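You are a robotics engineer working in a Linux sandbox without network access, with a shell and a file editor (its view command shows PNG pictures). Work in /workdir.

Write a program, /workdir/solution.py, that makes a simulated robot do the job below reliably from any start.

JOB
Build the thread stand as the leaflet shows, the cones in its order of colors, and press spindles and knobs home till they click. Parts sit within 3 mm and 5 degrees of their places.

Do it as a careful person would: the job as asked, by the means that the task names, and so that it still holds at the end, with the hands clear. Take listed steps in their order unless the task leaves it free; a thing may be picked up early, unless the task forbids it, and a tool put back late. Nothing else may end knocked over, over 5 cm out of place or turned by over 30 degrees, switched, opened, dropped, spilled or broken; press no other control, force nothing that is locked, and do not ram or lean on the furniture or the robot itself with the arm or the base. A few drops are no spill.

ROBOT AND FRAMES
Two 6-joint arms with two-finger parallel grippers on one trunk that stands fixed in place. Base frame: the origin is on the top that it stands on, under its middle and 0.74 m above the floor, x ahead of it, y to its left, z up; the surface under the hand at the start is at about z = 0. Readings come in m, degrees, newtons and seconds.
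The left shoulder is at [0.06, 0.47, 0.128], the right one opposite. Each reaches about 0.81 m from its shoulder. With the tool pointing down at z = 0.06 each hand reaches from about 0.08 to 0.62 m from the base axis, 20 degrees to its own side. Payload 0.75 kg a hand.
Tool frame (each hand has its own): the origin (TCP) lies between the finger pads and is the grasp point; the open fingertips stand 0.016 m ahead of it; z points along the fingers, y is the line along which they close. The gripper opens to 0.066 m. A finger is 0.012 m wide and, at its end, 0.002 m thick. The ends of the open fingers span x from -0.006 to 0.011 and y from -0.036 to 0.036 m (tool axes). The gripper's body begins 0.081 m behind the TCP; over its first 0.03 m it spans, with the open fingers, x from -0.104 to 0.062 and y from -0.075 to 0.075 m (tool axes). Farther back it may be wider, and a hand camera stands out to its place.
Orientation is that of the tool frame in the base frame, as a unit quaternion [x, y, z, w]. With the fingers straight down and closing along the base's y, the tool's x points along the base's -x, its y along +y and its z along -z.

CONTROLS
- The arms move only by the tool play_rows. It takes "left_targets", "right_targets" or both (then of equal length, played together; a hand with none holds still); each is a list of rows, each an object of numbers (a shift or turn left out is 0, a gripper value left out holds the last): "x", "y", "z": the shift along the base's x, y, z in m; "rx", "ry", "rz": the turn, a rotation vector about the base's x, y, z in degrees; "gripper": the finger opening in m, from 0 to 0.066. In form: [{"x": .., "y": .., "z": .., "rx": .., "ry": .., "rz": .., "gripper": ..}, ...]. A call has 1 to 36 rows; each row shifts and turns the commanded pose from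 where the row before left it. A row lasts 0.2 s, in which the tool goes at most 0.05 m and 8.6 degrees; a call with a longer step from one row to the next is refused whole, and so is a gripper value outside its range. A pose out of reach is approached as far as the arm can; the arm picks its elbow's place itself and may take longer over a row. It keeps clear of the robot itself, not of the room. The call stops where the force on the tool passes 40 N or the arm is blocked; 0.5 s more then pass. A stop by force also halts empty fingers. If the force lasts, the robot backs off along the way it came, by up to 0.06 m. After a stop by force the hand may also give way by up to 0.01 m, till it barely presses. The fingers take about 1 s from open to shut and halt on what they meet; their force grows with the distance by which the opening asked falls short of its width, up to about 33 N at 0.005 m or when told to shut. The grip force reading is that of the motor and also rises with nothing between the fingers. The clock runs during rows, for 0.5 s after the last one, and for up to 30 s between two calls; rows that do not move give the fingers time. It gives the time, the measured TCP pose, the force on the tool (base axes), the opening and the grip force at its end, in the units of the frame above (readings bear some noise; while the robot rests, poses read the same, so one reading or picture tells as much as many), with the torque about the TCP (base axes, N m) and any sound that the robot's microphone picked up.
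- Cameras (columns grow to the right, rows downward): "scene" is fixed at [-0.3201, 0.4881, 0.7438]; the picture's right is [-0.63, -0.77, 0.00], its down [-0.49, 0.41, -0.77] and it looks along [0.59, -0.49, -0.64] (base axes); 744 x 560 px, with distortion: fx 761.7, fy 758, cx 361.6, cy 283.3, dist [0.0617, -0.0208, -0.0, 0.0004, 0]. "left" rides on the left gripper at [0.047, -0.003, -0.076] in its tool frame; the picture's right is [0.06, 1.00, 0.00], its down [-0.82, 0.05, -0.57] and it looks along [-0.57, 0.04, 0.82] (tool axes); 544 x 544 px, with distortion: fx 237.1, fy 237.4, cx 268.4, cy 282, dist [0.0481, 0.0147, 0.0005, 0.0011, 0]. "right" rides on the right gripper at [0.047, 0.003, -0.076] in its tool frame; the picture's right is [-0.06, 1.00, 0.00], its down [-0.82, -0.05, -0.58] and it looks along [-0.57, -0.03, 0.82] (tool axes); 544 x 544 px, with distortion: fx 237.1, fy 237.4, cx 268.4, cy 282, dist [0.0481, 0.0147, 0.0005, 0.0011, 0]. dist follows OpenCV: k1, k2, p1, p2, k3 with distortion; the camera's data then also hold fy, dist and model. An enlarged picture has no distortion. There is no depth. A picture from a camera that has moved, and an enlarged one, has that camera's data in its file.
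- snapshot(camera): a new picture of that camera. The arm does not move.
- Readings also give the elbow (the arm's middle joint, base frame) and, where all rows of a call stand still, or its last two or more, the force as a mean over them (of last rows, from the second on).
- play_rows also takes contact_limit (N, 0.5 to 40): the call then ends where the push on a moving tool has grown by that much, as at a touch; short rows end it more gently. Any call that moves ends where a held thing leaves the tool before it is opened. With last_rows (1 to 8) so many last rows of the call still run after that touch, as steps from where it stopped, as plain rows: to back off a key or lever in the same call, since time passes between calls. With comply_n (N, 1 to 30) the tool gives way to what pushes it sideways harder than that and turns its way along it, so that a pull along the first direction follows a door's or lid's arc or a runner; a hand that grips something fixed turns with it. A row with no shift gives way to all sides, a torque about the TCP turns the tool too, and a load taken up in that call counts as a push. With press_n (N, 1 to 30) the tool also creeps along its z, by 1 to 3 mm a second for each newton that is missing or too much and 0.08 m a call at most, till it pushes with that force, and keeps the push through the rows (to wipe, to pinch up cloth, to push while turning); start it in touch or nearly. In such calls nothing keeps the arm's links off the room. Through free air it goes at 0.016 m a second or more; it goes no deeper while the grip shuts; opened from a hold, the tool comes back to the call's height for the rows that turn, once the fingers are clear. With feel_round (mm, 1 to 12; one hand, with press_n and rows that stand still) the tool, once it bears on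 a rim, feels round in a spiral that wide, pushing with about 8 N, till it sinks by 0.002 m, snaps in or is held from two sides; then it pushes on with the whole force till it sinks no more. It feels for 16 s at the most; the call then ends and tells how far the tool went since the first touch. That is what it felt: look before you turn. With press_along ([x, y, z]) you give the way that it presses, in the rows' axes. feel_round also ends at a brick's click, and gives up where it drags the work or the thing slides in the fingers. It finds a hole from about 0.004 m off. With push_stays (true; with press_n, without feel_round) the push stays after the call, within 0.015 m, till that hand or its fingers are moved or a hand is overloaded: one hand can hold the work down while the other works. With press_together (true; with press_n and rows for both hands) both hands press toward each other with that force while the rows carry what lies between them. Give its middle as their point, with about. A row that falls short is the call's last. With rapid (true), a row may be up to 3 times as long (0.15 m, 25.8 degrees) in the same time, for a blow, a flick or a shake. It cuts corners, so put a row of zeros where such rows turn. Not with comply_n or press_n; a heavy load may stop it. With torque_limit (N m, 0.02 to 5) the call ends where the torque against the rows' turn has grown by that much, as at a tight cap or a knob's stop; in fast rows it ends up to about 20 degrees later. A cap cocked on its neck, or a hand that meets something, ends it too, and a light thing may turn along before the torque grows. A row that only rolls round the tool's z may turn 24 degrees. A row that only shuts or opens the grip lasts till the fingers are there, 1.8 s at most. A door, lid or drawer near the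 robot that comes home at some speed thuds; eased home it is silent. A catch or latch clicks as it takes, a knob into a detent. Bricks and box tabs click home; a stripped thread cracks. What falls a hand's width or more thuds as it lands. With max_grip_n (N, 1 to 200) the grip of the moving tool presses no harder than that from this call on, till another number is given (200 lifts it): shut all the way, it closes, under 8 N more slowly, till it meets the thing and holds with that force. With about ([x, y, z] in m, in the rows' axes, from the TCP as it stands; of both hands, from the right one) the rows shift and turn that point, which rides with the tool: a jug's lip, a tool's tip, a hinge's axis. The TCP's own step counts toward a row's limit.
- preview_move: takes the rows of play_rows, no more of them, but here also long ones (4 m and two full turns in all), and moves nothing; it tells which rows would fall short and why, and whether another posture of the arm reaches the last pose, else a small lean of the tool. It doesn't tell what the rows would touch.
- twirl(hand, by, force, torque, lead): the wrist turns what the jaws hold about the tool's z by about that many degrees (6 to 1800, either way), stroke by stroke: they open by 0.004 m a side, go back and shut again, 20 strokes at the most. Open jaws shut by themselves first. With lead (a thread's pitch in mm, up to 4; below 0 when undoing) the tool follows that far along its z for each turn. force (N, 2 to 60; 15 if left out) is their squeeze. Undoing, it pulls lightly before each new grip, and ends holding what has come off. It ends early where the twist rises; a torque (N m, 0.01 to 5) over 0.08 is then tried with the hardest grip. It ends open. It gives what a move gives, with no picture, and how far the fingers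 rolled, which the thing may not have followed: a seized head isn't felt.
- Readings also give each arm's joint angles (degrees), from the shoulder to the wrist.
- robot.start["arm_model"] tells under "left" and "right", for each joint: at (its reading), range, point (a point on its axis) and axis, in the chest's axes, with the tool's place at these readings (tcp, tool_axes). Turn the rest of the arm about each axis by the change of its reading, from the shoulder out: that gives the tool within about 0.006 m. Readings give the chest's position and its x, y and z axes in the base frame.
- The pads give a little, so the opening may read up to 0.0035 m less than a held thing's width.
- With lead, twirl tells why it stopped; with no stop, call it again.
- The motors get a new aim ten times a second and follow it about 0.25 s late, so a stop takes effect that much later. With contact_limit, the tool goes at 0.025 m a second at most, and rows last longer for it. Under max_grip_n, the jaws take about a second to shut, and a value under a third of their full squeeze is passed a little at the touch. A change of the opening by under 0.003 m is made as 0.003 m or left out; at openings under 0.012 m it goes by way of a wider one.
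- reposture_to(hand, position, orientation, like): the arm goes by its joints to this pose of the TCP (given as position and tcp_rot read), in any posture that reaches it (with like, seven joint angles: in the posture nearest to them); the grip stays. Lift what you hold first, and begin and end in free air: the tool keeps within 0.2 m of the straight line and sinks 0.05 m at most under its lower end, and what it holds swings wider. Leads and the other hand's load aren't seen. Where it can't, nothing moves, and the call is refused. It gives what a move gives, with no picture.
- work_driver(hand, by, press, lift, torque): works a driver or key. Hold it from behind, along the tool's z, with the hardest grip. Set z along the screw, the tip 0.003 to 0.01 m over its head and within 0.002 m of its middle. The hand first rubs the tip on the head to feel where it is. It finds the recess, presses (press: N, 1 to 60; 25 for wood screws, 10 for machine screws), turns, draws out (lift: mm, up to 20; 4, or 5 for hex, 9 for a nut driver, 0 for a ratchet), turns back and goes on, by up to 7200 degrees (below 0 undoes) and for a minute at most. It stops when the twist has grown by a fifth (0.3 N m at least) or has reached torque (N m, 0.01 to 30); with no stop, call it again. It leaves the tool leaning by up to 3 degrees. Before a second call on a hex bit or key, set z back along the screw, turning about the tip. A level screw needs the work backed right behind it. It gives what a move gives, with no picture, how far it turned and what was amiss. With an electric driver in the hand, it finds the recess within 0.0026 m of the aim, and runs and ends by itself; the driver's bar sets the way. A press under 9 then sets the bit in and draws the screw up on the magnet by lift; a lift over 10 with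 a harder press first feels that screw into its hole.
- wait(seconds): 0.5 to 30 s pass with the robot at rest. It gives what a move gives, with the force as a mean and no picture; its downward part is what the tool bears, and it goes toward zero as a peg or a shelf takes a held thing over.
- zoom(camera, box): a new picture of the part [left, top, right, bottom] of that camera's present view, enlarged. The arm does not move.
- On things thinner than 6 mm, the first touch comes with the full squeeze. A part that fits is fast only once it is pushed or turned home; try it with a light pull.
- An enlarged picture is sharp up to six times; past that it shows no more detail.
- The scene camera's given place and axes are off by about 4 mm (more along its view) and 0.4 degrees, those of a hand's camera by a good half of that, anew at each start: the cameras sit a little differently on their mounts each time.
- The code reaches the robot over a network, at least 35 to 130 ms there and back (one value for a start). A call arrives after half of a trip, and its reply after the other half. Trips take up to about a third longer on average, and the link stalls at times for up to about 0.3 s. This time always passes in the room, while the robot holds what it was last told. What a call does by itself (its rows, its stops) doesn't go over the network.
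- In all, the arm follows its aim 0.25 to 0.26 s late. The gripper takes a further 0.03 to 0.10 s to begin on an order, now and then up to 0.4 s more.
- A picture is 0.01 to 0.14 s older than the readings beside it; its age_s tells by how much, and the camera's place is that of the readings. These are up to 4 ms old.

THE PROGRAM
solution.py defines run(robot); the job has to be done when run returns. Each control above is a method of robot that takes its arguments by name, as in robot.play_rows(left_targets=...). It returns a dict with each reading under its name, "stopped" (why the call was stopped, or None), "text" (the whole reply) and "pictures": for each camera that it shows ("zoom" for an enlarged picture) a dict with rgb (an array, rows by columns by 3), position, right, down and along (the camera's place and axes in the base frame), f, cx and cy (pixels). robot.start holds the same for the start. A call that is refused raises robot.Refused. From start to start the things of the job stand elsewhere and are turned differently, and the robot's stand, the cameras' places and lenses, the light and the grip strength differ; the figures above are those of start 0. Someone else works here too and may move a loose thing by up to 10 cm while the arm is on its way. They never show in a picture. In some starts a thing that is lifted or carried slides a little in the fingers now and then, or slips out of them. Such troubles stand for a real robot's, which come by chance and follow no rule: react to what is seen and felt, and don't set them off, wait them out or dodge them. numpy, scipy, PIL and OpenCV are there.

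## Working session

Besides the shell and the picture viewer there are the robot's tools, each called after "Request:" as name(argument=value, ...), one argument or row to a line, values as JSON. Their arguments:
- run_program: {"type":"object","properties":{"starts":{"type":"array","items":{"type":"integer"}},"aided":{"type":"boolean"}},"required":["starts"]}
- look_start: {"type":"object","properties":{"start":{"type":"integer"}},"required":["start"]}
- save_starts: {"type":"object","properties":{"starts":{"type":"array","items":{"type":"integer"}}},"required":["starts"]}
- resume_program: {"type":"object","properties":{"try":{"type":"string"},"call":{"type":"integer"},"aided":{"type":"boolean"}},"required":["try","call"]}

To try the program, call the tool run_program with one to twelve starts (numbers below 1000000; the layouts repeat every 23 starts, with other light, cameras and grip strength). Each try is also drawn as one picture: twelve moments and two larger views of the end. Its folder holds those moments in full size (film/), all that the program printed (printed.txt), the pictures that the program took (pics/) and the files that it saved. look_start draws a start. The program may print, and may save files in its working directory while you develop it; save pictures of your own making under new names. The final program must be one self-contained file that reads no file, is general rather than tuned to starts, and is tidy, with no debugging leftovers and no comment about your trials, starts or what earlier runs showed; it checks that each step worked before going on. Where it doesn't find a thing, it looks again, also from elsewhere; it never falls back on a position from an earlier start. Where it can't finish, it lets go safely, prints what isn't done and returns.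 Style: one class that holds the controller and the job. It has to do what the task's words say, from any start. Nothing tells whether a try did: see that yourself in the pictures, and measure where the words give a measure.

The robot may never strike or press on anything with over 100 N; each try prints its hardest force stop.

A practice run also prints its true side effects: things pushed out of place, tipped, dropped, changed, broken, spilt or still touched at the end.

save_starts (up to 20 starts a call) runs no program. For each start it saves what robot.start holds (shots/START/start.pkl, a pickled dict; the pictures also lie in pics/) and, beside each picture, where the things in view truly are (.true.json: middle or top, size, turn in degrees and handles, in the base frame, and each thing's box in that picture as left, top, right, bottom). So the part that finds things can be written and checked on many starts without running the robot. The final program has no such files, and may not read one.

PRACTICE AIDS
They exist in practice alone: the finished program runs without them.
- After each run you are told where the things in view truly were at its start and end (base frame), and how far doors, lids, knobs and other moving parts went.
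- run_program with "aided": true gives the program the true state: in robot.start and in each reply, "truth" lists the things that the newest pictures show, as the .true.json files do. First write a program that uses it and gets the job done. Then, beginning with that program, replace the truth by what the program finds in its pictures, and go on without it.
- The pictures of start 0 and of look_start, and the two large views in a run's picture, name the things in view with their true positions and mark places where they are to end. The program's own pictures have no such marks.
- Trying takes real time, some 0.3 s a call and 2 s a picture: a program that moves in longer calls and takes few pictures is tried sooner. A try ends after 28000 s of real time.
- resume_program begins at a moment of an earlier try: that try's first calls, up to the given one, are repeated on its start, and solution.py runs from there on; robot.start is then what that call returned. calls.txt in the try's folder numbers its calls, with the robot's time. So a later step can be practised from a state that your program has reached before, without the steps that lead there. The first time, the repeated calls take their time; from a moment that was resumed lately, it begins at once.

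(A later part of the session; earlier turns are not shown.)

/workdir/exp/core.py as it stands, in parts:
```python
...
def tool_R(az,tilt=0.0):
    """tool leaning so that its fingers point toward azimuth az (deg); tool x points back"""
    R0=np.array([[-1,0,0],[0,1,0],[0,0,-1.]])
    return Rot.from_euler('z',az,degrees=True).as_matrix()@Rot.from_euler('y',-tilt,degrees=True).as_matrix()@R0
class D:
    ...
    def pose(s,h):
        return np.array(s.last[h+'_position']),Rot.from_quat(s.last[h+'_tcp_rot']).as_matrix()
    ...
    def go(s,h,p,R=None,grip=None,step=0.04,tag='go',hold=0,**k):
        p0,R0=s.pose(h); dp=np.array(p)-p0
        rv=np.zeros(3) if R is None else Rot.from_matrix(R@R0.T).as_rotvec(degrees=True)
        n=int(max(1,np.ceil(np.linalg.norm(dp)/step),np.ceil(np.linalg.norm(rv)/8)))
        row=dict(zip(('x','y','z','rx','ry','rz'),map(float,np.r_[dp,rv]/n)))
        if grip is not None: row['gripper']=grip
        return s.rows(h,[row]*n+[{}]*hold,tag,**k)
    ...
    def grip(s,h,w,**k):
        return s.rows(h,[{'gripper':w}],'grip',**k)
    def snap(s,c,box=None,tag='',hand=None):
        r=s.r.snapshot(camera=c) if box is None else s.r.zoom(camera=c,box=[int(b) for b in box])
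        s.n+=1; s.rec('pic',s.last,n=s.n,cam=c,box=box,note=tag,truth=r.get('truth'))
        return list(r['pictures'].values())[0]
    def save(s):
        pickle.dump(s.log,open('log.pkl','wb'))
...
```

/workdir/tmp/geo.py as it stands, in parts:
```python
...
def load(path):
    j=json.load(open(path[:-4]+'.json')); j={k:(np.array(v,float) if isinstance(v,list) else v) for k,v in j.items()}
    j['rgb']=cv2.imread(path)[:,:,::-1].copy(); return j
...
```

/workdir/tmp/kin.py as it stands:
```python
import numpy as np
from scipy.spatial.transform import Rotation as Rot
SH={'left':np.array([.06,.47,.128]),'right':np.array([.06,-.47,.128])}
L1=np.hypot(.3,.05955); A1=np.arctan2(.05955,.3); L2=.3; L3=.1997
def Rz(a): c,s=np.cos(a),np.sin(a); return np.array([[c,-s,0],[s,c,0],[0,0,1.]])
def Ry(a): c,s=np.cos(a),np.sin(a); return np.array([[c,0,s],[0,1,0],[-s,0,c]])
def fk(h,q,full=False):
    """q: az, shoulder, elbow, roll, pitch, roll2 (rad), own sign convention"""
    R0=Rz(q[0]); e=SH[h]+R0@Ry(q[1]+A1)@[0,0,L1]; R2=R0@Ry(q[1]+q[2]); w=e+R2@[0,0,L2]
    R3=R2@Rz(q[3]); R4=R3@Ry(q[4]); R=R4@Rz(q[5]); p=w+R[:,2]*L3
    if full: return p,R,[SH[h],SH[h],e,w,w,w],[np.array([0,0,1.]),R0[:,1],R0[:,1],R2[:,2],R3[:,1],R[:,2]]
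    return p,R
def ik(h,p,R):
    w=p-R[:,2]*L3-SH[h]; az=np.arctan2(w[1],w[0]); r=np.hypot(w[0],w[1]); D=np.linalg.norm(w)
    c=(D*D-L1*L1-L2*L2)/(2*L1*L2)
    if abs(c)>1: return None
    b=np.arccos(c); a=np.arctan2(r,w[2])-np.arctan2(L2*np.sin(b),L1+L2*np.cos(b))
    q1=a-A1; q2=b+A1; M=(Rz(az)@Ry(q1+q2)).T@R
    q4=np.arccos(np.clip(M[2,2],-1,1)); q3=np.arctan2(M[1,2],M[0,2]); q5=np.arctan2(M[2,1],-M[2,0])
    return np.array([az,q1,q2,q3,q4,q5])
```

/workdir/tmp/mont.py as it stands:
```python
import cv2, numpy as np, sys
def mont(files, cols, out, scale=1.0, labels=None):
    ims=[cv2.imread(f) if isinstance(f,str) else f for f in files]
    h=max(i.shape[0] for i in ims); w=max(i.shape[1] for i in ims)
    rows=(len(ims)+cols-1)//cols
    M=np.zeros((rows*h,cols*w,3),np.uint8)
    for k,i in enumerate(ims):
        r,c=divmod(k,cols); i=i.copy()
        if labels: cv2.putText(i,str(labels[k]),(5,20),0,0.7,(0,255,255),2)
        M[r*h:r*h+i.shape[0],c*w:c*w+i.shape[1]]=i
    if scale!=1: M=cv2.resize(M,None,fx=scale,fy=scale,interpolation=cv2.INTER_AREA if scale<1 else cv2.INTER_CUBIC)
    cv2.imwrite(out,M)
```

```bash
cd /workdir; cat > tmp/an2.py <<'E'
import sys,pickle,glob; sys.path.insert(0,'/workdir/tmp')
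from geo import *; from kin import *
np.set_printoptions(precision=2,suppress=True,linewidth=200)
for run in sys.argv[1:]:
  F=pickle.load(open(run+'/fits.pkl','rb'))
  for h in ('left','right'):
    D=[f for f in F if f['h']==h and not 17<f['k']<52 and f['n']>150]
    for f in D:
        e=f['e']; f['P']=np.array(e[h+'_position']); f['Q']=Rot.from_quat(e[h+'_tcp_rot']).as_matrix()
    Rm=Rot.from_matrix([f['Q'].T@f['R0'] for f in D]).mean().as_matrix(); tm=np.mean([f['Q'].T@(f['t0']-f['P']) for f in D],0)
    for f in D: f['Q']=f['R0']@Rm.T; f['P']=f['t0']-f['Q']@tm; f['q']=ik(h,f['P'],f['Q'])
    def res(x,mode):
        out=[]
        for f in D:
            q=f['q']; P,Q=f['P'],f['Q']
            if 'j' in mode:
                _,_,pts,ax=fk(h,q,True)
                tau=np.array([a@np.cross(P-Q[:,2]*0.1-o,[0,0,-1]) for o,a in zip(pts,ax)])
                P,Q=fk(h,q+x[:6]*0.01+(np.r_[0,x[15:19],0]*0.01*tau/0.3 if 'g' in mode else 0))
            if 'w' in mode: Q=Rot.from_rotvec(x[19:22]*0.01).as_matrix()@Q
            if 't' in mode: Q=Q@Rot.from_rotvec(x[22:25]*0.01).as_matrix()
            R=Q@Rm@Rot.from_rotvec(x[6:9]*0.01).as_matrix(); t=P+Q@(tm+x[9:12]*1e-3)
            B=Rz(x[12]*0.01); c=np.array([.3,0,0]); R=B@R; t=B@(t-c)+c+np.r_[x[13:15]*1e-3,x[25]*1e-3 if 'z' in mode else 0]
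            dR=R@f['R'].T; pt=f['t']+f['R'][:,2]*0.2; pm=t+R[:,2]*0.2
            out.append(np.r_[Rot.from_matrix(dR).as_rotvec(degrees=True)/0.06,(pm-pt)*1e3/0.15])
        return np.r_[np.ravel(out),x[:6]/10,x[6:9]/0.4,x[9:12]/2,x[12:]/10]
    for mode in ('j','jg','w','wz','jw','jgw','jgt','jgwtz'):
        r=least_squares(res,np.zeros(26),args=(mode,)); e=r.fun[:-26].reshape(-1,6)*[.06,.06,.06,.15,.15,.15]
        x=r.x
        print(run[-7:],h,len(D),mode,'rms',e.std(0),'off',np.degrees(x[:6]*.01),'sag',np.degrees(x[15:19]*.01),'w',np.degrees(x[19:22]*.01),'cam',np.degrees(x[6:9]*.01),x[9:12],'b',x[12:15])
E
python3 tmp/an2.py runs/005_start2 runs/005_start21
```

```text
_start2 left 18 j rms [0.07 0.13 0.07 0.15 0.21 0.26] off [ 1.19 -0.12  0.16 -2.41  1.25 -1.21] sag [0. 0. 0. 0.] w [0. 0. 0.] cam [ 0.08 -0.08 -0.01] [-0.29 -3.96  2.13] b [-0.98  1.1  -0.9 ]
_start2 left 18 jg rms [0.08 0.12 0.06 0.15 0.17 0.24] off [ 1.18  0.38 -0.53 -2.41  1.23 -1.17] sag [-0.18  0.49 -0.88 -0.81] w [0. 0. 0.] cam [ 0.08 -0.09 -0.01] [-0.34 -3.96  1.37] b [-0.91  0.6   0.04]
_start2 left 18 w rms [0.2  0.19 0.21 0.34 0.82 0.59] off [0. 0. 0. 0. 0. 0.] sag [ 0. -0.  0.  0.] w [0.28 2.87 1.61] cam [-0.08 -0.19 -0.22] [ 0.55 -3.43  2.12] b [0.54 1.35 3.89]
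_start2 left 18 wz rms [0.2  0.19 0.21 0.32 0.82 0.59] off [0. 0. 0. 0. 0. 0.] sag [-0.  0.  0.  0.] w [0.27 2.87 1.63] cam [-0.08 -0.19 -0.22] [ 0.69 -3.6   3.36] b [0.51 1.51 4.07]
_start2 left 18 jw rms [0.06 0.12 0.07 0.16 0.21 0.26] off [ 1.19 -0.09  0.16 -2.44  1.32 -1.19] sag [-0. -0. -0.  0.] w [-0.07 -0.07  0.04] cam [ 0.08 -0.08 -0.01] [-0.34 -3.96  1.94] b [-1.01  1.19 -1.07]
_start2 left 18 jgw rms [0.08 0.12 0.06 0.13 0.17 0.24] off [ 1.2   0.51 -0.25 -2.48  1.37 -1.2 ] sag [-0.21  0.2  -0.56 -0.65] w [-0.15 -0.17 -0.  ] cam [ 0.09 -0.09 -0.01] [-0.38 -3.94  0.85] b [-0.96  0.81 -0.31]
_start2 left 18 jgt rms [0.08 0.12 0.06 0.15 0.17 0.24] off [ 1.18  0.38 -0.54 -2.41  1.23 -0.59] sag [-0.18  0.49 -0.89 -0.81] w [ 0. -0. -0.] cam [ 0.02 -0.08 -0.01] [-0.25 -3.98  1.42] b [-0.91  0.61  0.05]
_start2 left 18 jgwtz rms [0.08 0.12 0.07 0.14 0.16 0.22] off [ 1.18  0.22 -0.41 -2.42  1.53 -0.6 ] sag [-0.13  0.27 -0.96 -1.28] w [-0.06 -0.09 -0.  ] cam [-0.   -0.08 -0.01] [-0.29 -3.88 -0.15] b [-0.88  0.92 -0.6 ]
_start2 right 17 j rms [0.05 0.14 0.03 0.23 0.2  0.2 ] off [-0.77  0.12 -0.08  1.18  1.37  1.17] sag [0. 0. 0. 0.] w [0. 0. 0.] cam [-0.26  0.09  0.06] [-2.91  0.57  2.59] b [0.75 0.53 0.19]
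_start2 right 17 jg rms [0.05 0.14 0.03 0.23 0.18 0.2 ] off [-0.75  0.12  0.11  1.14  1.28  1.17] sag [-0.   -0.07 -0.65 -0.52] w [0. 0. 0.] cam [-0.24  0.11  0.08] [-2.96  0.43  2.  ] b [0.72 0.61 0.36]
_start2 right 17 w rms [0.17 0.16 0.17 0.46 0.76 0.56] off [0. 0. 0. 0. 0. 0.] sag [-0. -0. -0. -0.] w [-0.91  1.86 -0.45] cam [-0.51 -0.27  0.81] [-2.41  0.73  3.45] b [-0.48  1.35 -4.43]
_start2 right 17 wz rms [0.17 0.16 0.17 0.45 0.76 0.56] off [0. 0. 0. 0. 0. 0.] sag [-0.  0.  0.  0.] w [-0.91  1.86 -0.46] cam [-0.51 -0.27  0.8 ] [-2.33  0.85  4.06] b [-0.48  1.46 -4.53]
_start2 right 17 jw rms [0.04 0.14 0.03 0.24 0.19 0.2 ] off [-0.81  0.1  -0.05  1.3   1.28  1.27] sag [-0. -0.  0.  0.] w [-0.14 -0.09  0.16] cam [-0.24  0.1   0.07] [-2.95  0.53  2.68] b [ 0.74  0.46 -0.  ]
_start2 right 17 jgw rms [0.05 0.14 0.03 0.23 0.17 0.2 ] off [-0.8   0.13 -0.08  1.28  1.2   1.29] sag [-0.    0.15 -0.86 -0.86] w [-0.13 -0.14  0.19] cam [-0.2   0.13  0.09] [-3.06  0.38  1.87] b [0.71 0.5  0.11]
_start2 right 17 jgt rms [0.05 0.14 0.03 0.23 0.18 0.2 ] off [-0.75  0.12  0.12  1.14  1.29  0.59] sag [-0.   -0.08 -0.64 -0.51] w [-0.  0. -0.] cam [-0.03  0.01  0.  ] [-3.23  0.57  1.85] b [0.71 0.61 0.36]
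_start2 right 17 jgwtz rms [0.05 0.14 0.03 0.22 0.15 0.18] off [-0.79  0.33 -0.06  1.24  0.92  0.64] sag [-0.06  0.31 -0.17 -0.38] w [-0.05 -0.07  0.21] cam [-0.02  0.01  0.  ] [-3.33  0.55  3.31] b [ 0.67  0.33 -0.19]
start21 left 19 j rms [0.05 0.16 0.07 0.22 0.22 0.31] off [-0.12  0.31 -0.68  0.1   0.4  -1.27] sag [0. 0. 0. 0.] w [0. 0. 0.] cam [ 0.02 -0.09 -0.06] [-2.25 -0.5   1.52] b [-0.57 -0.65  1.44]
start21 left 19 jg rms [0.06 0.15 0.07 0.23 0.21 0.3 ] off [-0.11  0.5  -0.49  0.09  0.44 -1.25] sag [-0.07 -0.3  -0.05  0.65] w [0. 0. 0.] cam [-0.   -0.09 -0.06] [-2.19 -0.45  1.48] b [-0.54 -0.78  1.7 ]
start21 left 19 w rms [0.06 0.16 0.08 0.24 0.46 0.38] off [0. 0. 0. 0. 0. 0.] sag [-0.  0. -0.  0.] w [ 0.01 -0.05 -0.17] cam [ 0.03  0.75 -1.15] [-2.69 -1.44  0.47] b [-0.73 -0.88 -0.3 ]
start21 left 19 wz rms [0.06 0.16 0.08 0.25 0.43 0.38] off [0. 0. 0. 0. 0. 0.] sag [-0.  0. -0.  0.] w [ 0.01 -0.05 -0.16] cam [ 0.03  0.75 -1.15] [-2.55 -1.68  1.95] b [-0.75 -0.72 -0.06]
start21 left 19 jw rms [0.06 0.14 0.05 0.22 0.23 0.27] off [-0.25  0.34 -0.69  0.5   0.45 -1.51] sag [ 0.  0. -0.  0.] w [-0.29  0.33 -0.17] cam [ 0.04 -0.05 -0.03] [-2.14 -0.61  1.38] b [-0.4  -0.62  1.24]
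start21 left 19 jgw rms [0.06 0.14 0.05 0.22 0.22 0.25] off [-0.24  0.61 -0.25  0.48  0.65 -1.52] sag [-0.09 -0.61  0.59  1.03] w [-0.45  0.24 -0.19] cam [ 0.02 -0.04 -0.02] [-2.1  -0.56  1.14] b [-0.39 -0.6   1.18]
start21 left 19 jgt rms [0.06 0.15 0.07 0.23 0.21 0.3 ] off [-0.11  0.5  -0.49  0.09  0.44 -0.62] sag [-0.07 -0.3  -0.05  0.64] w [-0.  0.  0.] cam [-0.02 -0.01 -0.  ] [-2.17 -0.57  1.49] b [-0.54 -0.77  1.7 ]
start21 left 19 jgwtz rms [0.06 0.14 0.05 0.24 0.18 0.24] off [-0.24  0.39 -0.23  0.47  0.78 -0.76] sag [-0.03 -0.66  0.29  0.61] w [-0.39  0.23 -0.2 ] cam [-0.03 -0.01 -0.  ] [-2.08 -0.54  0.24] b [-0.37 -0.42  0.78]
start21 right 13 j rms [0.15 0.54 0.11 0.7  0.23 0.74] off [-0.27  0.2  -0.39 -0.9   1.6  -0.67] sag [0. 0. 0. 0.] w [0. 0. 0.] cam [ 0.   -0.   -0.02] [-0.68  1.43  0.9 ] b [0.07 1.89 3.45]
start21 right 13 jg rms [0.14 0.51 0.11 0.74 0.25 0.73] off [-0.26 -1.52  1.51 -0.87  1.77 -0.5 ] sag [ 0.61 -1.29  5.53  2.29] w [0. 0. 0.] cam [ 0.02  0.01 -0.01] [-0.43  1.31  3.93] b [0.33 3.54 6.65]
start21 right 13 w rms [0.17 0.5  0.18 0.82 0.44 0.83] off [0. 0. 0. 0. 0. 0.] sag [-0.  0.  0. -0.] w [-1.95 -0.08  0.89] cam [-0.14  0.49 -0.34] [-0.15  0.39  1.03] b [-1.5   5.61 -2.3 ]
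start21 right 13 wz rms [0.17 0.5  0.18 0.76 0.4  0.84] off [0. 0. 0. 0. 0. 0.] sag [ 0.  0.  0. -0.] w [-1.95 -0.07  0.9 ] cam [-0.14  0.5  -0.36] [0.06 0.79 3.25] b [-1.54  5.98 -2.62]
start21 right 13 jw rms [0.16 0.52 0.13 0.71 0.27 0.7 ] off [-0.44 -0.13 -0.14 -0.56  0.89 -0.73] sag [-0. -0. -0. -0.] w [-1.    0.14  0.25] cam [-0.11  0.08  0.03] [-0.36  1.39  2.38] b [-0.09  1.39  2.43]
start21 right 13 jgw rms [0.14 0.48 0.12 0.72 0.24 0.68] off [-0.3  -2.96  1.04 -0.88  0.8  -0.69] sag [ 1.02 -0.3   4.07  2.54] w [-1.25  0.75 -0.06] cam [-0.15  0.07  0.03] [-0.03  1.3   7.85] b [0.21 3.25 6.1 ]
start21 right 13 jgt rms [0.14 0.51 0.11 0.74 0.25 0.73] off [-0.26 -1.52  1.51 -0.87  1.77 -0.25] sag [ 0.61 -1.29  5.53  2.3 ] w [-0. -0.  0.] cam [0.04 0.03 0.  ] [-0.44  1.29  3.92] b [0.33 3.54 6.65]
start21 right 13 jgwtz rms [0.14 0.47 0.12 0.72 0.25 0.68] off [-0.3  -2.97  1.04 -0.89  0.75 -0.35] sag [ 1.02 -0.27  4.13  2.59] w [-1.25  0.77 -0.07] cam [0.08 0.03 0.  ] [-0.29  1.36  7.91] b [0.21 3.26 6.08]
```

```bash
cd /workdir
cat tmp/kin.py > exp/kin.py
cat > exp/e2.py <<'E'
def run(robot):
    d=D(robot); rng=np.random.default_rng(1)
    try:
        d.rows('left',[{}]*3,'still'); d.rows('right',[{}]*3,'still')
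        for h,sg in (('left',1),('right',-1)):
            d.go(h,[0.3,sg*0.2,0.27],tool_R(-sg*50),hold=3)
            for rep in range(3):
                if rep==1: d.go(h,[0.28,sg*0.0,0.25],tool_R(-sg*60,20),hold=3)
                if rep==2: d.go(h,[0.22,sg*0.3,0.27],tool_R(-sg*40,0),hold=3)
                pc,Rc=d.pose(h); qc=ik(h,pc,Rc)
                def step(dq,n,tag):
                    nonlocal pc,Rc,qc
                    rows=[]
                    for i in range(n):
                        qc=qc+np.radians(dq)/n; p,R=fk(h,qc)
                        rows.append(dict(zip(('x','y','z','rx','ry','rz'),map(float,np.r_[p-pc,Rot.from_matrix(R@Rc.T).as_rotvec(degrees=True)])))); pc,Rc=p,R
                    d.rows(h,rows,tag)
                s=np.ones(6)
                for k in range(8): step(s*0.3,1,'up')
                d.rows(h,[{}]*5,'still')
                for k in range(12): step(-s*0.3,1,'down')
                d.rows(h,[{}]*5,'still')
                for n in (1,2,4,8):
                    step(s*3,n,'U%d'%n); d.rows(h,[{}]*3,'still'); step(-s*3,n,'D%d'%n); d.rows(h,[{}]*3,'still')
            d.go(h,[0.25,sg*0.35,0.28],tool_R(0))
    finally: d.save()
E
cat exp/core.py exp/kin.py exp/e2.py > solution.py
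```

```text
(no output)
```

Request:
run_program(
  starts=[2],
)

```text
start 2: the program crashed; ended at 24 s after 26 calls; force stops 0; side effects: none; picture: runs/006_start2/film.png
truly, at the start (base frame, m): thread stand base middle [0.296, -0.018, 0.011], turned -89.0 degrees; felt pad middle [0.382, -0.292, 0.005], turned 57.0 degrees; embroidery cone middle [0.507, -0.227, 0.035], turned 78.0 degrees; felt pad middle [0.082, -0.218, 0.005], turned 67.0 degrees; embroidery cone middle [0.123, 0.105, 0.035], turned -98.0 degrees; felt pad middle [0.198, -0.353, 0.005], turned 115.0 degrees; embroidery cone middle [0.387, 0.191, 0.035], turned 109.0 degrees; felt pad middle [0.27, -0.433, 0.005], turned -153.0 degrees; embroidery cone middle [0.396, 0.303, 0.035], turned 81.0 degrees; thread guide bar middle [0.466, -0.022, 0.017], turned -92.0 degrees; guide post middle [0.319, 0.344, 0.091], turned -116.0 degrees; guide post middle [0.279, 0.263, 0.091], turned -116.0 degrees; spindle middle [0.279, 0.363, 0.053], turned -116.0 degrees; spindle middle [0.259, 0.323, 0.053], turned -116.0 degrees; spindle middle [0.239, 0.283, 0.053], turned -116.0 degrees; spindle middle [0.299, 0.303, 0.053], turned -116.0 degrees
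truly, at the end (base frame, m): thread stand base middle [0.296, -0.018, 0.011], turned -89.0 degrees; felt pad middle [0.382, -0.292, 0.005], turned 57.0 degrees; embroidery cone middle [0.507, -0.227, 0.035], turned 78.0 degrees; felt pad middle [0.082, -0.218, 0.005], turned 67.0 degrees; embroidery cone middle [0.123, 0.105, 0.035], turned -98.0 degrees; felt pad middle [0.198, -0.353, 0.005], turned 115.0 degrees; embroidery cone middle [0.387, 0.191, 0.035], turned 109.0 degrees; felt pad middle [0.27, -0.433, 0.005], turned -153.0 degrees; embroidery cone middle [0.396, 0.303, 0.035], turned 81.0 degrees; thread guide bar middle [0.466, -0.022, 0.017], turned -92.0 degrees; guide post middle [0.319, 0.344, 0.091], turned -116.0 degrees; guide post middle [0.279, 0.263, 0.091], turned -116.0 degrees; spindle middle [0.279, 0.363, 0.053], turned -116.0 degrees; spindle middle [0.259, 0.323, 0.053], turned -116.0 degrees; spindle middle [0.239, 0.283, 0.053], turned -116.0 degrees; spindle middle [0.299, 0.303, 0.053], turned -116.0 degrees
Traceback (most recent call last):
  File "solution.py", line 82, in run
    step(s*3,n,'U%d'%n); d.rows(h,[{}]*3,'still'); step(-s*3,n,'D%d'%n); d.rows(h,[{}]*3,'still')
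    ~~~~^^^^^^^^^^^^^^^
  File "solution.py", line 75, in step
    d.rows(h,rows,tag)
    ~~~~~~^^^^^^^^^^^^
  File "solution.py", line 16, in rows
    r=s.r.play_rows(**{h+'_targets':rows},**k); s.last=r; s.rec(tag,r,hand=h,rows=rows)
Refused: row 1 steps farther than a row can; nothing moved
```

```bash
cd /workdir; cat > tmp/an3.py <<'E'
import sys,pickle; sys.path.insert(0,'/workdir/tmp')
from kin import *
np.set_printoptions(precision=2,suppress=True,linewidth=200,floatmode='fixed',sign='+')
run=sys.argv[1]; st=int(run.split('start')[1])
log=pickle.load(open(run+'/log.pkl','rb')); s0=pickle.load(open(f'/workdir/shots/{st}/start.pkl','rb'))
for h in sys.argv[2:3]:
    p=np.array(s0[h+'_position']); R=Rot.from_quat(s0[h+'_tcp_rot']).as_matrix(); qprev=ik(h,p,R); k=0
    for e in log:
        if e['tag']=='pic' or e['hand']!=h: continue
        for r in e['rows']:
            p=p+[r.get(a,0) for a in 'xyz']; R=Rot.from_rotvec([r.get(a,0) for a in ('rx','ry','rz')],degrees=True).as_matrix()@R
        qc=ik(h,p,R); q=ik(h,np.array(e[h+'_position']),Rot.from_quat(e[h+'_tcp_rot']).as_matrix())
        if int(sys.argv[3])<=k<int(sys.argv[4]): print('%5s'%e['tag'],'dq',np.degrees(q-qprev),'err',np.degrees(qc-q))
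        qprev=q; k+=1
E
python3 tmp/an3.py runs/006_start2 left 0 42
```

```text
still dq [+0.04 -0.05 +0.06 +0.00 -0.01 +0.04] err [-0.04 +0.05 -0.06 -0.00 +0.01 -0.04]
   go dq [-35.60  +1.87  -2.28  -0.32  -0.54 +13.67] err [-0.09 +0.64 -0.89 +0.35 +0.03 +0.42]
   up dq [+0.29 +0.28 +0.03 -0.07 +0.16 +0.79] err [-0.08 +0.66 -0.62 +0.72 +0.17 -0.07]
   up dq [+0.09 +0.56 +0.03 +0.69 +0.45 +0.04] err [+0.12 +0.39 -0.35 +0.33 +0.03 +0.19]
   up dq [+0.42 +0.01 +0.00 +0.12 +0.03 +0.33] err [-0.00 +0.68 -0.06 +0.51 +0.30 +0.16]
   up dq [+0.31 +0.52 -0.10 +0.35 +0.59 +0.35] err [-0.01 +0.46 +0.35 +0.46 +0.02 +0.10]
   up dq [+0.21 +0.29 +0.39 +0.39 +0.21 +0.16] err [+0.08 +0.47 +0.25 +0.37 +0.11 +0.25]
   up dq [+0.31 +0.29 +0.43 +0.30 +0.12 +0.34] err [+0.07 +0.48 +0.12 +0.36 +0.29 +0.21]
   up dq [+0.23 +0.30 +0.30 +0.36 +0.39 +0.17] err [+0.14 +0.47 +0.11 +0.30 +0.20 +0.34]
   up dq [+0.69 +0.22 +0.23 -0.08 +0.22 +0.57] err [-0.25 +0.55 +0.18 +0.67 +0.29 +0.08]
still dq [+0.00 +0.07 -0.01 +0.08 +0.10 +0.17] err [-0.25 +0.48 +0.20 +0.60 +0.20 -0.09]
 down dq [-0.05 -0.03 +0.08 +0.09 -0.01 -0.19] err [-0.49 +0.22 -0.19 +0.21 -0.10 -0.20]
 down dq [-0.18 -0.03 +0.03 -0.43 -0.52 -0.09] err [-0.61 -0.05 -0.51 +0.34 +0.12 -0.41]
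 down dq [-0.41 +0.07 -0.13 -0.18 -0.23 -0.48] err [-0.49 -0.43 -0.68 +0.22 +0.05 -0.22]
 down dq [-0.27 -0.03 -0.65 -0.28 +0.10 -0.15] err [-0.52 -0.69 -0.32 +0.20 -0.35 -0.38]
 down dq [-0.26 -0.16 -0.38 -0.34 -0.20 -0.20] err [-0.56 -0.83 -0.24 +0.24 -0.45 -0.48]
 down dq [-0.44 -0.52 +0.03 -0.15 -0.42 -0.50] err [-0.42 -0.61 -0.57 +0.10 -0.33 -0.28]
 down dq [-0.30 -0.17 -0.41 -0.28 -0.27 -0.18] err [-0.42 -0.74 -0.45 +0.08 -0.36 -0.40]
 down dq [-0.36 -0.33 -0.25 -0.23 -0.38 -0.29] err [-0.36 -0.70 -0.50 +0.01 -0.29 -0.41]
 down dq [-0.32 -0.21 -0.35 -0.27 -0.30 -0.36] err [-0.33 -0.79 -0.45 -0.02 -0.29 -0.35]
 down dq [-0.27 -0.29 -0.29 -0.62 -0.31 -0.25] err [-0.36 -0.79 -0.46 +0.30 -0.28 -0.40]
 down dq [-0.34 -0.37 -0.21 -0.20 -0.39 -0.32] err [-0.32 -0.72 -0.54 +0.20 -0.20 -0.38]
 down dq [-0.14 -0.37 -0.16 -0.41 -0.53 -0.20] err [-0.48 -0.64 -0.69 +0.31 +0.03 -0.48]
still dq [-0.03 +0.03 -0.11 +0.00 +0.08 -0.04] err [-0.44 -0.67 -0.57 +0.31 -0.05 -0.45]
```

```bash
cd /workdir; python3 - <<'E'
s=open('exp/e2.py').read()
s=s.replace("for n in (1,2,4,8):","for k in range(30): step(s*0.08,1,'fine')\n                for k in range(10): d.rows(h,[{}],'still')\n                for n in (2,4,8):")
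open('exp/e2.py','w').write(s)
E
cat exp/core.py exp/kin.py exp/e2.py > solution.py
```

```text
(no output)
```

Request:
run_program(
  starts=[2],
)

```text
start 2: the program ran to its end; ended at 419 s after 454 calls; force stops 0; side effects: none; picture: runs/007_start2/film.png
truly, at the start (base frame, m): thread stand base middle [0.296, -0.018, 0.011], turned -89.0 degrees; felt pad middle [0.382, -0.292, 0.005], turned 57.0 degrees; embroidery cone middle [0.507, -0.227, 0.035], turned 78.0 degrees; felt pad middle [0.082, -0.218, 0.005], turned 67.0 degrees; embroidery cone middle [0.123, 0.105, 0.035], turned -98.0 degrees; felt pad middle [0.198, -0.353, 0.005], turned 115.0 degrees; embroidery cone middle [0.387, 0.191, 0.035], turned 109.0 degrees; felt pad middle [0.27, -0.433, 0.005], turned -153.0 degrees; embroidery cone middle [0.396, 0.303, 0.035], turned 81.0 degrees; thread guide bar middle [0.466, -0.022, 0.017], turned -92.0 degrees; guide post middle [0.319, 0.344, 0.091], turned -116.0 degrees; guide post middle [0.279, 0.263, 0.091], turned -116.0 degrees; spindle middle [0.279, 0.363, 0.053], turned -116.0 degrees; spindle middle [0.259, 0.323, 0.053], turned -116.0 degrees; spindle middle [0.239, 0.283, 0.053], turned -116.0 degrees; spindle middle [0.299, 0.303, 0.053], turned -116.0 degrees
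truly, at the end (base frame, m): thread stand base middle [0.296, -0.018, 0.011], turned -89.0 degrees; felt pad middle [0.382, -0.292, 0.005], turned 57.0 degrees; embroidery cone middle [0.507, -0.227, 0.035], turned 78.0 degrees; felt pad middle [0.082, -0.218, 0.005], turned 67.0 degrees; embroidery cone middle [0.123, 0.105, 0.035], turned -98.0 degrees; felt pad middle [0.198, -0.353, 0.005], turned 115.0 degrees; embroidery cone middle [0.387, 0.191, 0.035], turned 109.0 degrees; felt pad middle [0.27, -0.433, 0.005], turned -153.0 degrees; embroidery cone middle [0.396, 0.303, 0.035], turned 81.0 degrees; thread guide bar middle [0.466, -0.022, 0.017], turned -92.0 degrees; guide post middle [0.319, 0.344, 0.091], turned -116.0 degrees; guide post middle [0.279, 0.263, 0.091], turned -116.0 degrees; spindle middle [0.279, 0.363, 0.053], turned -116.0 degrees; spindle middle [0.259, 0.323, 0.053], turned -116.0 degrees; spindle middle [0.239, 0.283, 0.053], turned -116.0 degrees; spindle middle [0.299, 0.303, 0.053], turned -116.0 degrees
```

```bash
cd /workdir; python3 tmp/an3.py runs/007_start2 left 23 77
```

```text
still dq [-0.02 +0.00 -0.11 -0.16 -0.09 -0.04] err [-0.20 -0.64 -0.48 +0.16 -0.12 -0.33]
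 fine dq [-0.01 -0.06 +0.04 -0.01 -0.24 -0.01] err [-0.12 -0.50 -0.44 +0.25 +0.20 -0.24]
 fine dq [-0.00 +0.05 -0.09 +0.01 +0.29 -0.00] err [-0.03 -0.48 -0.27 +0.31 -0.02 -0.16]
 fine dq [+0.06 +0.01 -0.03 -0.00 +0.02 +0.06] err [-0.01 -0.41 -0.15 +0.40 +0.04 -0.14]
 fine dq [+0.03 -0.10 +0.14 +0.31 -0.16 -0.02] err [+0.04 -0.23 -0.22 +0.17 +0.28 -0.03]
 fine dq [+0.17 +0.04 -0.07 -0.10 +0.25 +0.10] err [-0.05 -0.19 -0.06 +0.35 +0.11 -0.05]
 fine dq [-0.01 -0.00 +0.02 +0.21 +0.08 +0.02] err [+0.03 -0.11 -0.00 +0.21 +0.11 +0.00]
 fine dq [+0.01 -0.02 +0.04 -0.00 -0.02 +0.01] err [+0.10 -0.01 +0.04 +0.29 +0.22 +0.07]
 fine dq [+0.06 +0.02 +0.00 +0.11 +0.28 +0.08] err [+0.12 +0.05 +0.12 +0.26 +0.02 +0.08]
 fine dq [+0.01 -0.01 +0.02 -0.00 -0.00 +0.01] err [+0.19 +0.14 +0.18 +0.34 +0.10 +0.15]
 fine dq [+0.27 +0.01 +0.04 -0.05 +0.05 +0.16] err [-0.00 +0.21 +0.22 +0.47 +0.13 +0.07]
 fine dq [-0.02 -0.05 +0.33 +0.06 -0.13 -0.00] err [+0.09 +0.34 -0.04 +0.49 +0.34 +0.15]
 fine dq [+0.11 +0.02 -0.01 +0.06 +0.14 +0.12] err [+0.06 +0.40 +0.05 +0.51 +0.28 +0.11]
 fine dq [+0.16 +0.21 +0.05 +0.02 +0.25 +0.01] err [-0.02 +0.27 +0.08 +0.57 +0.10 +0.18]
 fine dq [+0.05 +0.01 +0.05 -0.05 +0.05 +0.04] err [+0.01 +0.35 +0.11 +0.69 +0.14 +0.22]
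 fine dq [+0.16 -0.01 +0.04 -0.00 -0.02 +0.16] err [-0.06 +0.44 +0.15 +0.77 +0.24 +0.15]
 fine dq [-0.03 +0.07 +0.06 +0.64 +0.14 -0.04] err [+0.04 +0.45 +0.17 +0.21 +0.18 +0.26]
 fine dq [-0.04 +0.15 +0.10 +0.07 +0.15 -0.03] err [+0.17 +0.38 +0.15 +0.22 +0.11 +0.38]
 fine dq [+0.19 +0.06 +0.00 -0.05 +0.04 +0.08] err [+0.05 +0.39 +0.23 +0.34 +0.15 +0.38]
 fine dq [+0.12 -0.02 +0.16 -0.05 -0.03 +0.12] err [+0.01 +0.50 +0.14 +0.47 +0.26 +0.34]
 fine dq [+0.01 +0.21 +0.06 +0.09 +0.40 -0.03] err [+0.08 +0.36 +0.17 +0.45 -0.05 +0.45]
 fine dq [+0.22 +0.06 +0.02 -0.04 +0.02 +0.11] err [-0.06 +0.38 +0.22 +0.58 +0.01 +0.42]
 fine dq [-0.02 -0.08 +0.16 +0.15 -0.14 +0.41] err [+0.04 +0.54 +0.15 +0.50 +0.22 +0.09]
 fine dq [+0.05 +0.34 -0.04 -0.01 +0.32 +0.15] err [+0.07 +0.28 +0.27 +0.59 -0.02 +0.02]
 fine dq [+0.19 -0.08 +0.12 +0.00 -0.04 +0.04] err [-0.04 +0.44 +0.23 +0.66 +0.10 +0.06]
 fine dq [-0.03 +0.32 +0.09 +0.46 +0.28 -0.07] err [+0.07 +0.21 +0.22 +0.28 -0.10 +0.21]
 fine dq [+0.07 +0.06 +0.01 -0.04 +0.04 +0.06] err [+0.09 +0.22 +0.29 +0.40 -0.06 +0.23]
 fine dq [+0.01 -0.02 +0.08 +0.00 -0.06 +0.01] err [+0.15 +0.33 +0.29 +0.48 +0.09 +0.30]
 fine dq [+0.13 -0.02 +0.05 +0.11 +0.02 +0.14] err [+0.11 +0.43 +0.32 +0.45 +0.15 +0.24]
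 fine dq [+0.16 +0.11 -0.04 +0.02 +0.18 +0.06] err [+0.03 +0.39 +0.44 +0.50 +0.05 +0.26]
 fine dq [+0.10 -0.03 +0.50 +0.09 -0.06 +0.11] err [+0.01 +0.51 +0.02 +0.50 +0.19 +0.23]
still dq [+0.04 -0.01 +0.05 +0.00 -0.04 +0.04] err [-0.04 +0.51 -0.03 +0.49 +0.23 +0.19]
still dq [+0.02 +0.07 -0.06 -0.04 +0.10 +0.02] err [-0.06 +0.44 +0.04 +0.54 +0.13 +0.17]
still dq [+0.01 -0.02 +0.04 +0.00 -0.02 +0.01] err [-0.07 +0.46 -0.00 +0.54 +0.16 +0.16]
still dq [+0.00 -0.00 +0.02 -0.00 -0.02 -0.00] err [-0.07 +0.46 -0.03 +0.54 +0.18 +0.16]
still dq [-0.00 -0.03 +0.08 -0.00 -0.05 -0.00] err [-0.07 +0.50 -0.10 +0.54 +0.22 +0.16]
still dq [+0.00 -0.00 +0.02 -0.00 -0.02 -0.00] err [-0.07 +0.50 -0.12 +0.54 +0.24 +0.16]
still dq [+0.03 +0.06 -0.05 -0.04 +0.10 +0.03] err [-0.11 +0.44 -0.08 +0.58 +0.15 +0.13]
still dq [+0.00 -0.00 +0.02 -0.00 -0.02 -0.00] err [-0.11 +0.44 -0.10 +0.58 +0.16 +0.13]
still dq [+0.01 -0.02 +0.04 +0.00 -0.02 +0.01] err [-0.12 +0.46 -0.14 +0.58 +0.19 +0.12]
still dq [+0.00 -0.00 +0.02 -0.00 -0.02 -0.00] err [-0.12 +0.46 -0.16 +0.58 +0.21 +0.12]
   U2 dq [+2.86 +2.61 +2.98 +2.87 +2.63 +2.88] err [+0.01 +0.81 -0.12 +0.66 +0.60 +0.25]
still dq [+0.03 +0.14 -0.04 +0.02 +0.26 +0.19] err [-0.02 +0.67 -0.08 +0.64 +0.35 +0.07]
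   D2 dq [-2.77 -1.47 -2.65 -2.40 -2.54 -2.59] err [-0.24 -0.82 -0.45 +0.09 -0.14 -0.36]
still dq [-0.03 -0.11 -0.05 -0.28 -0.07 -0.06] err [-0.21 -0.71 -0.39 +0.37 -0.07 -0.30]
   U4 dq [+2.64 +1.65 +2.26 +2.77 +3.03 +2.53] err [+0.13 +0.60 +0.36 +0.56 -0.07 +0.18]
still dq [+0.01 +0.17 +0.08 +0.15 +0.05 +0.07] err [+0.12 +0.43 +0.28 +0.40 -0.12 +0.11]
   D4 dq [-2.42 -1.75 -2.29 -2.71 -2.76 -2.39] err [-0.44 -0.78 -0.45 +0.16 -0.38 -0.51]
still dq [-0.01 -0.24 +0.01 -0.26 -0.37 -0.05] err [-0.43 -0.54 -0.46 +0.42 -0.01 -0.47]
   U8 dq [+2.46 +1.86 +2.19 +2.91 +2.82 +2.51] err [+0.09 +0.55 +0.36 +0.46 +0.19 +0.04]
still dq [+0.05 +0.04 +0.06 -0.08 +0.13 -0.07] err [+0.04 +0.52 +0.31 +0.54 +0.06 +0.11]
   D8 dq [-2.34 -1.79 -2.40 -2.85 -2.54 -2.49] err [-0.60 -0.65 -0.31 +0.44 -0.42 -0.42]
still dq [-0.04 -0.01 -0.07 +0.04 -0.03 -0.08] err [-0.56 -0.64 -0.24 +0.40 -0.39 -0.34]
   go dq [-16.16 +10.61 -13.10  +0.56 -17.81  -8.02] err [-3.37 +5.20 -6.99 +1.45 -3.87 -1.33]
```

```bash
cd /workdir
cat > exp/e3.py <<'E'
def run(robot):
    d=D(robot)
    try:
        d.go('right',[0.28,-0.14,0.2],tool_R(0),hold=2)
        d.go('left',[0.28,0.17,0.3],tool_R(-80,50),hold=2)
        d.snap('left',[120,120,420,420])
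        d.go('left',[0.28,0.17,0.32],tool_R(-85,55),hold=2)
        d.grip('left',0.066)
        d.snap('left',[150,130,390,370])
        d.snap('left')
        d.go('right',[0.28,-0.14,0.2],tool_R(90),hold=2)
        d.snap('left',[150,130,390,370])
        d.grip('right',0.012)
        d.snap('left',[150,130,390,370])
        d.snap('right'); d.snap('right',[200,200,340,340])
        d.grip('right',0.0); d.snap('right',[200,200,340,340])
        d.go('right',[0.25,-0.35,0.28],tool_R(0),grip=0.066)
        d.go('left',[0.20,0.25,0.27],tool_R(-20),hold=2); d.snap('left'); d.snap('left',[240,150,440,350])
        d.go('left',[0.14,0.105,0.2],tool_R(-20),hold=2);d.go('left',[0.123,0.105,0.1],tool_R(-20),hold=2); d.snap('left',[170,110,370,310])
        d.go('left',[0.14,0.105,0.2],tool_R(-20),hold=2)
        d.go('right',[0.198,-0.353,0.2],tool_R(0),hold=2);d.go('right',[0.198,-0.353,0.05],tool_R(0),hold=2); d.snap('right',[170,110,370,310])
        d.go('right',[0.198,-0.353,0.2],tool_R(0),hold=2)
    finally: d.save()
E
cat exp/core.py exp/kin.py exp/e3.py > solution.py
```

```text
(no output)
```

Request:
run_program(
  starts=[2],
)

```text
start 2: the program ran to its end; ended at 30 s after 27 calls; force stops 0; side effects: none; picture: runs/008_start2/film.png
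truly, at the start (base frame, m): thread stand base middle [0.296, -0.018, 0.011], turned -89.0 degrees; felt pad middle [0.382, -0.292, 0.005], turned 57.0 degrees; embroidery cone middle [0.507, -0.227, 0.035], turned 78.0 degrees; felt pad middle [0.082, -0.218, 0.005], turned 67.0 degrees; embroidery cone middle [0.123, 0.105, 0.035], turned -98.0 degrees; felt pad middle [0.198, -0.353, 0.005], turned 115.0 degrees; embroidery cone middle [0.387, 0.191, 0.035], turned 109.0 degrees; felt pad middle [0.27, -0.433, 0.005], turned -153.0 degrees; embroidery cone middle [0.396, 0.303, 0.035], turned 81.0 degrees; thread guide bar middle [0.466, -0.022, 0.017], turned -92.0 degrees; guide post middle [0.319, 0.344, 0.091], turned -116.0 degrees; guide post middle [0.279, 0.263, 0.091], turned -116.0 degrees; spindle middle [0.279, 0.363, 0.053], turned -116.0 degrees; spindle middle [0.259, 0.323, 0.053], turned -116.0 degrees; spindle middle [0.239, 0.283, 0.053], turned -116.0 degrees; spindle middle [0.299, 0.303, 0.053], turned -116.0 degrees
truly, at the end (base frame, m): thread stand base middle [0.296, -0.018, 0.011], turned -89.0 degrees; felt pad middle [0.382, -0.292, 0.005], turned 57.0 degrees; embroidery cone middle [0.507, -0.227, 0.035], turned 78.0 degrees; felt pad middle [0.082, -0.218, 0.005], turned 67.0 degrees; embroidery cone middle [0.123, 0.105, 0.035], turned -98.0 degrees; felt pad middle [0.198, -0.353, 0.005], turned 115.0 degrees; embroidery cone middle [0.387, 0.191, 0.035], turned 109.0 degrees; felt pad middle [0.27, -0.433, 0.005], turned -153.0 degrees; embroidery cone middle [0.396, 0.303, 0.035], turned 81.0 degrees; thread guide bar middle [0.466, -0.022, 0.017], turned -92.0 degrees; guide post middle [0.319, 0.344, 0.091], turned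 -116.0 degrees; guide post middle [0.279, 0.263, 0.091], turned -116.0 degrees; spindle middle [0.279, 0.363, 0.053], turned -116.0 degrees; spindle middle [0.259, 0.323, 0.053], turned -116.0 degrees; spindle middle [0.239, 0.283, 0.053], turned -116.0 degrees; spindle middle [0.299, 0.303, 0.053], turned -116.0 degrees
```

```bash
cd /workdir; python3 -c "
import sys,glob; sys.path.insert(0,'tmp')
from mont import *
f=sorted(glob.glob('runs/008_start2/pics/*.png'))[3:]
print(f)
mont(f,4,'tmp/a.png',0.9)
"
```

```text
['runs/008_start2/pics/003_zoom.png', 'runs/008_start2/pics/007_zoom.png', 'runs/008_start2/pics/008_left.png', 'runs/008_start2/pics/011_zoom.png', 'runs/008_start2/pics/013_zoom.png', 'runs/008_start2/pics/014_right.png', 'runs/008_start2/pics/015_zoom.png', 'runs/008_start2/pics/017_zoom.png', 'runs/008_start2/pics/021_left.png', 'runs/008_start2/pics/022_zoom.png', 'runs/008_start2/pics/026_zoom.png', 'runs/008_start2/pics/031_zoom.png']
```

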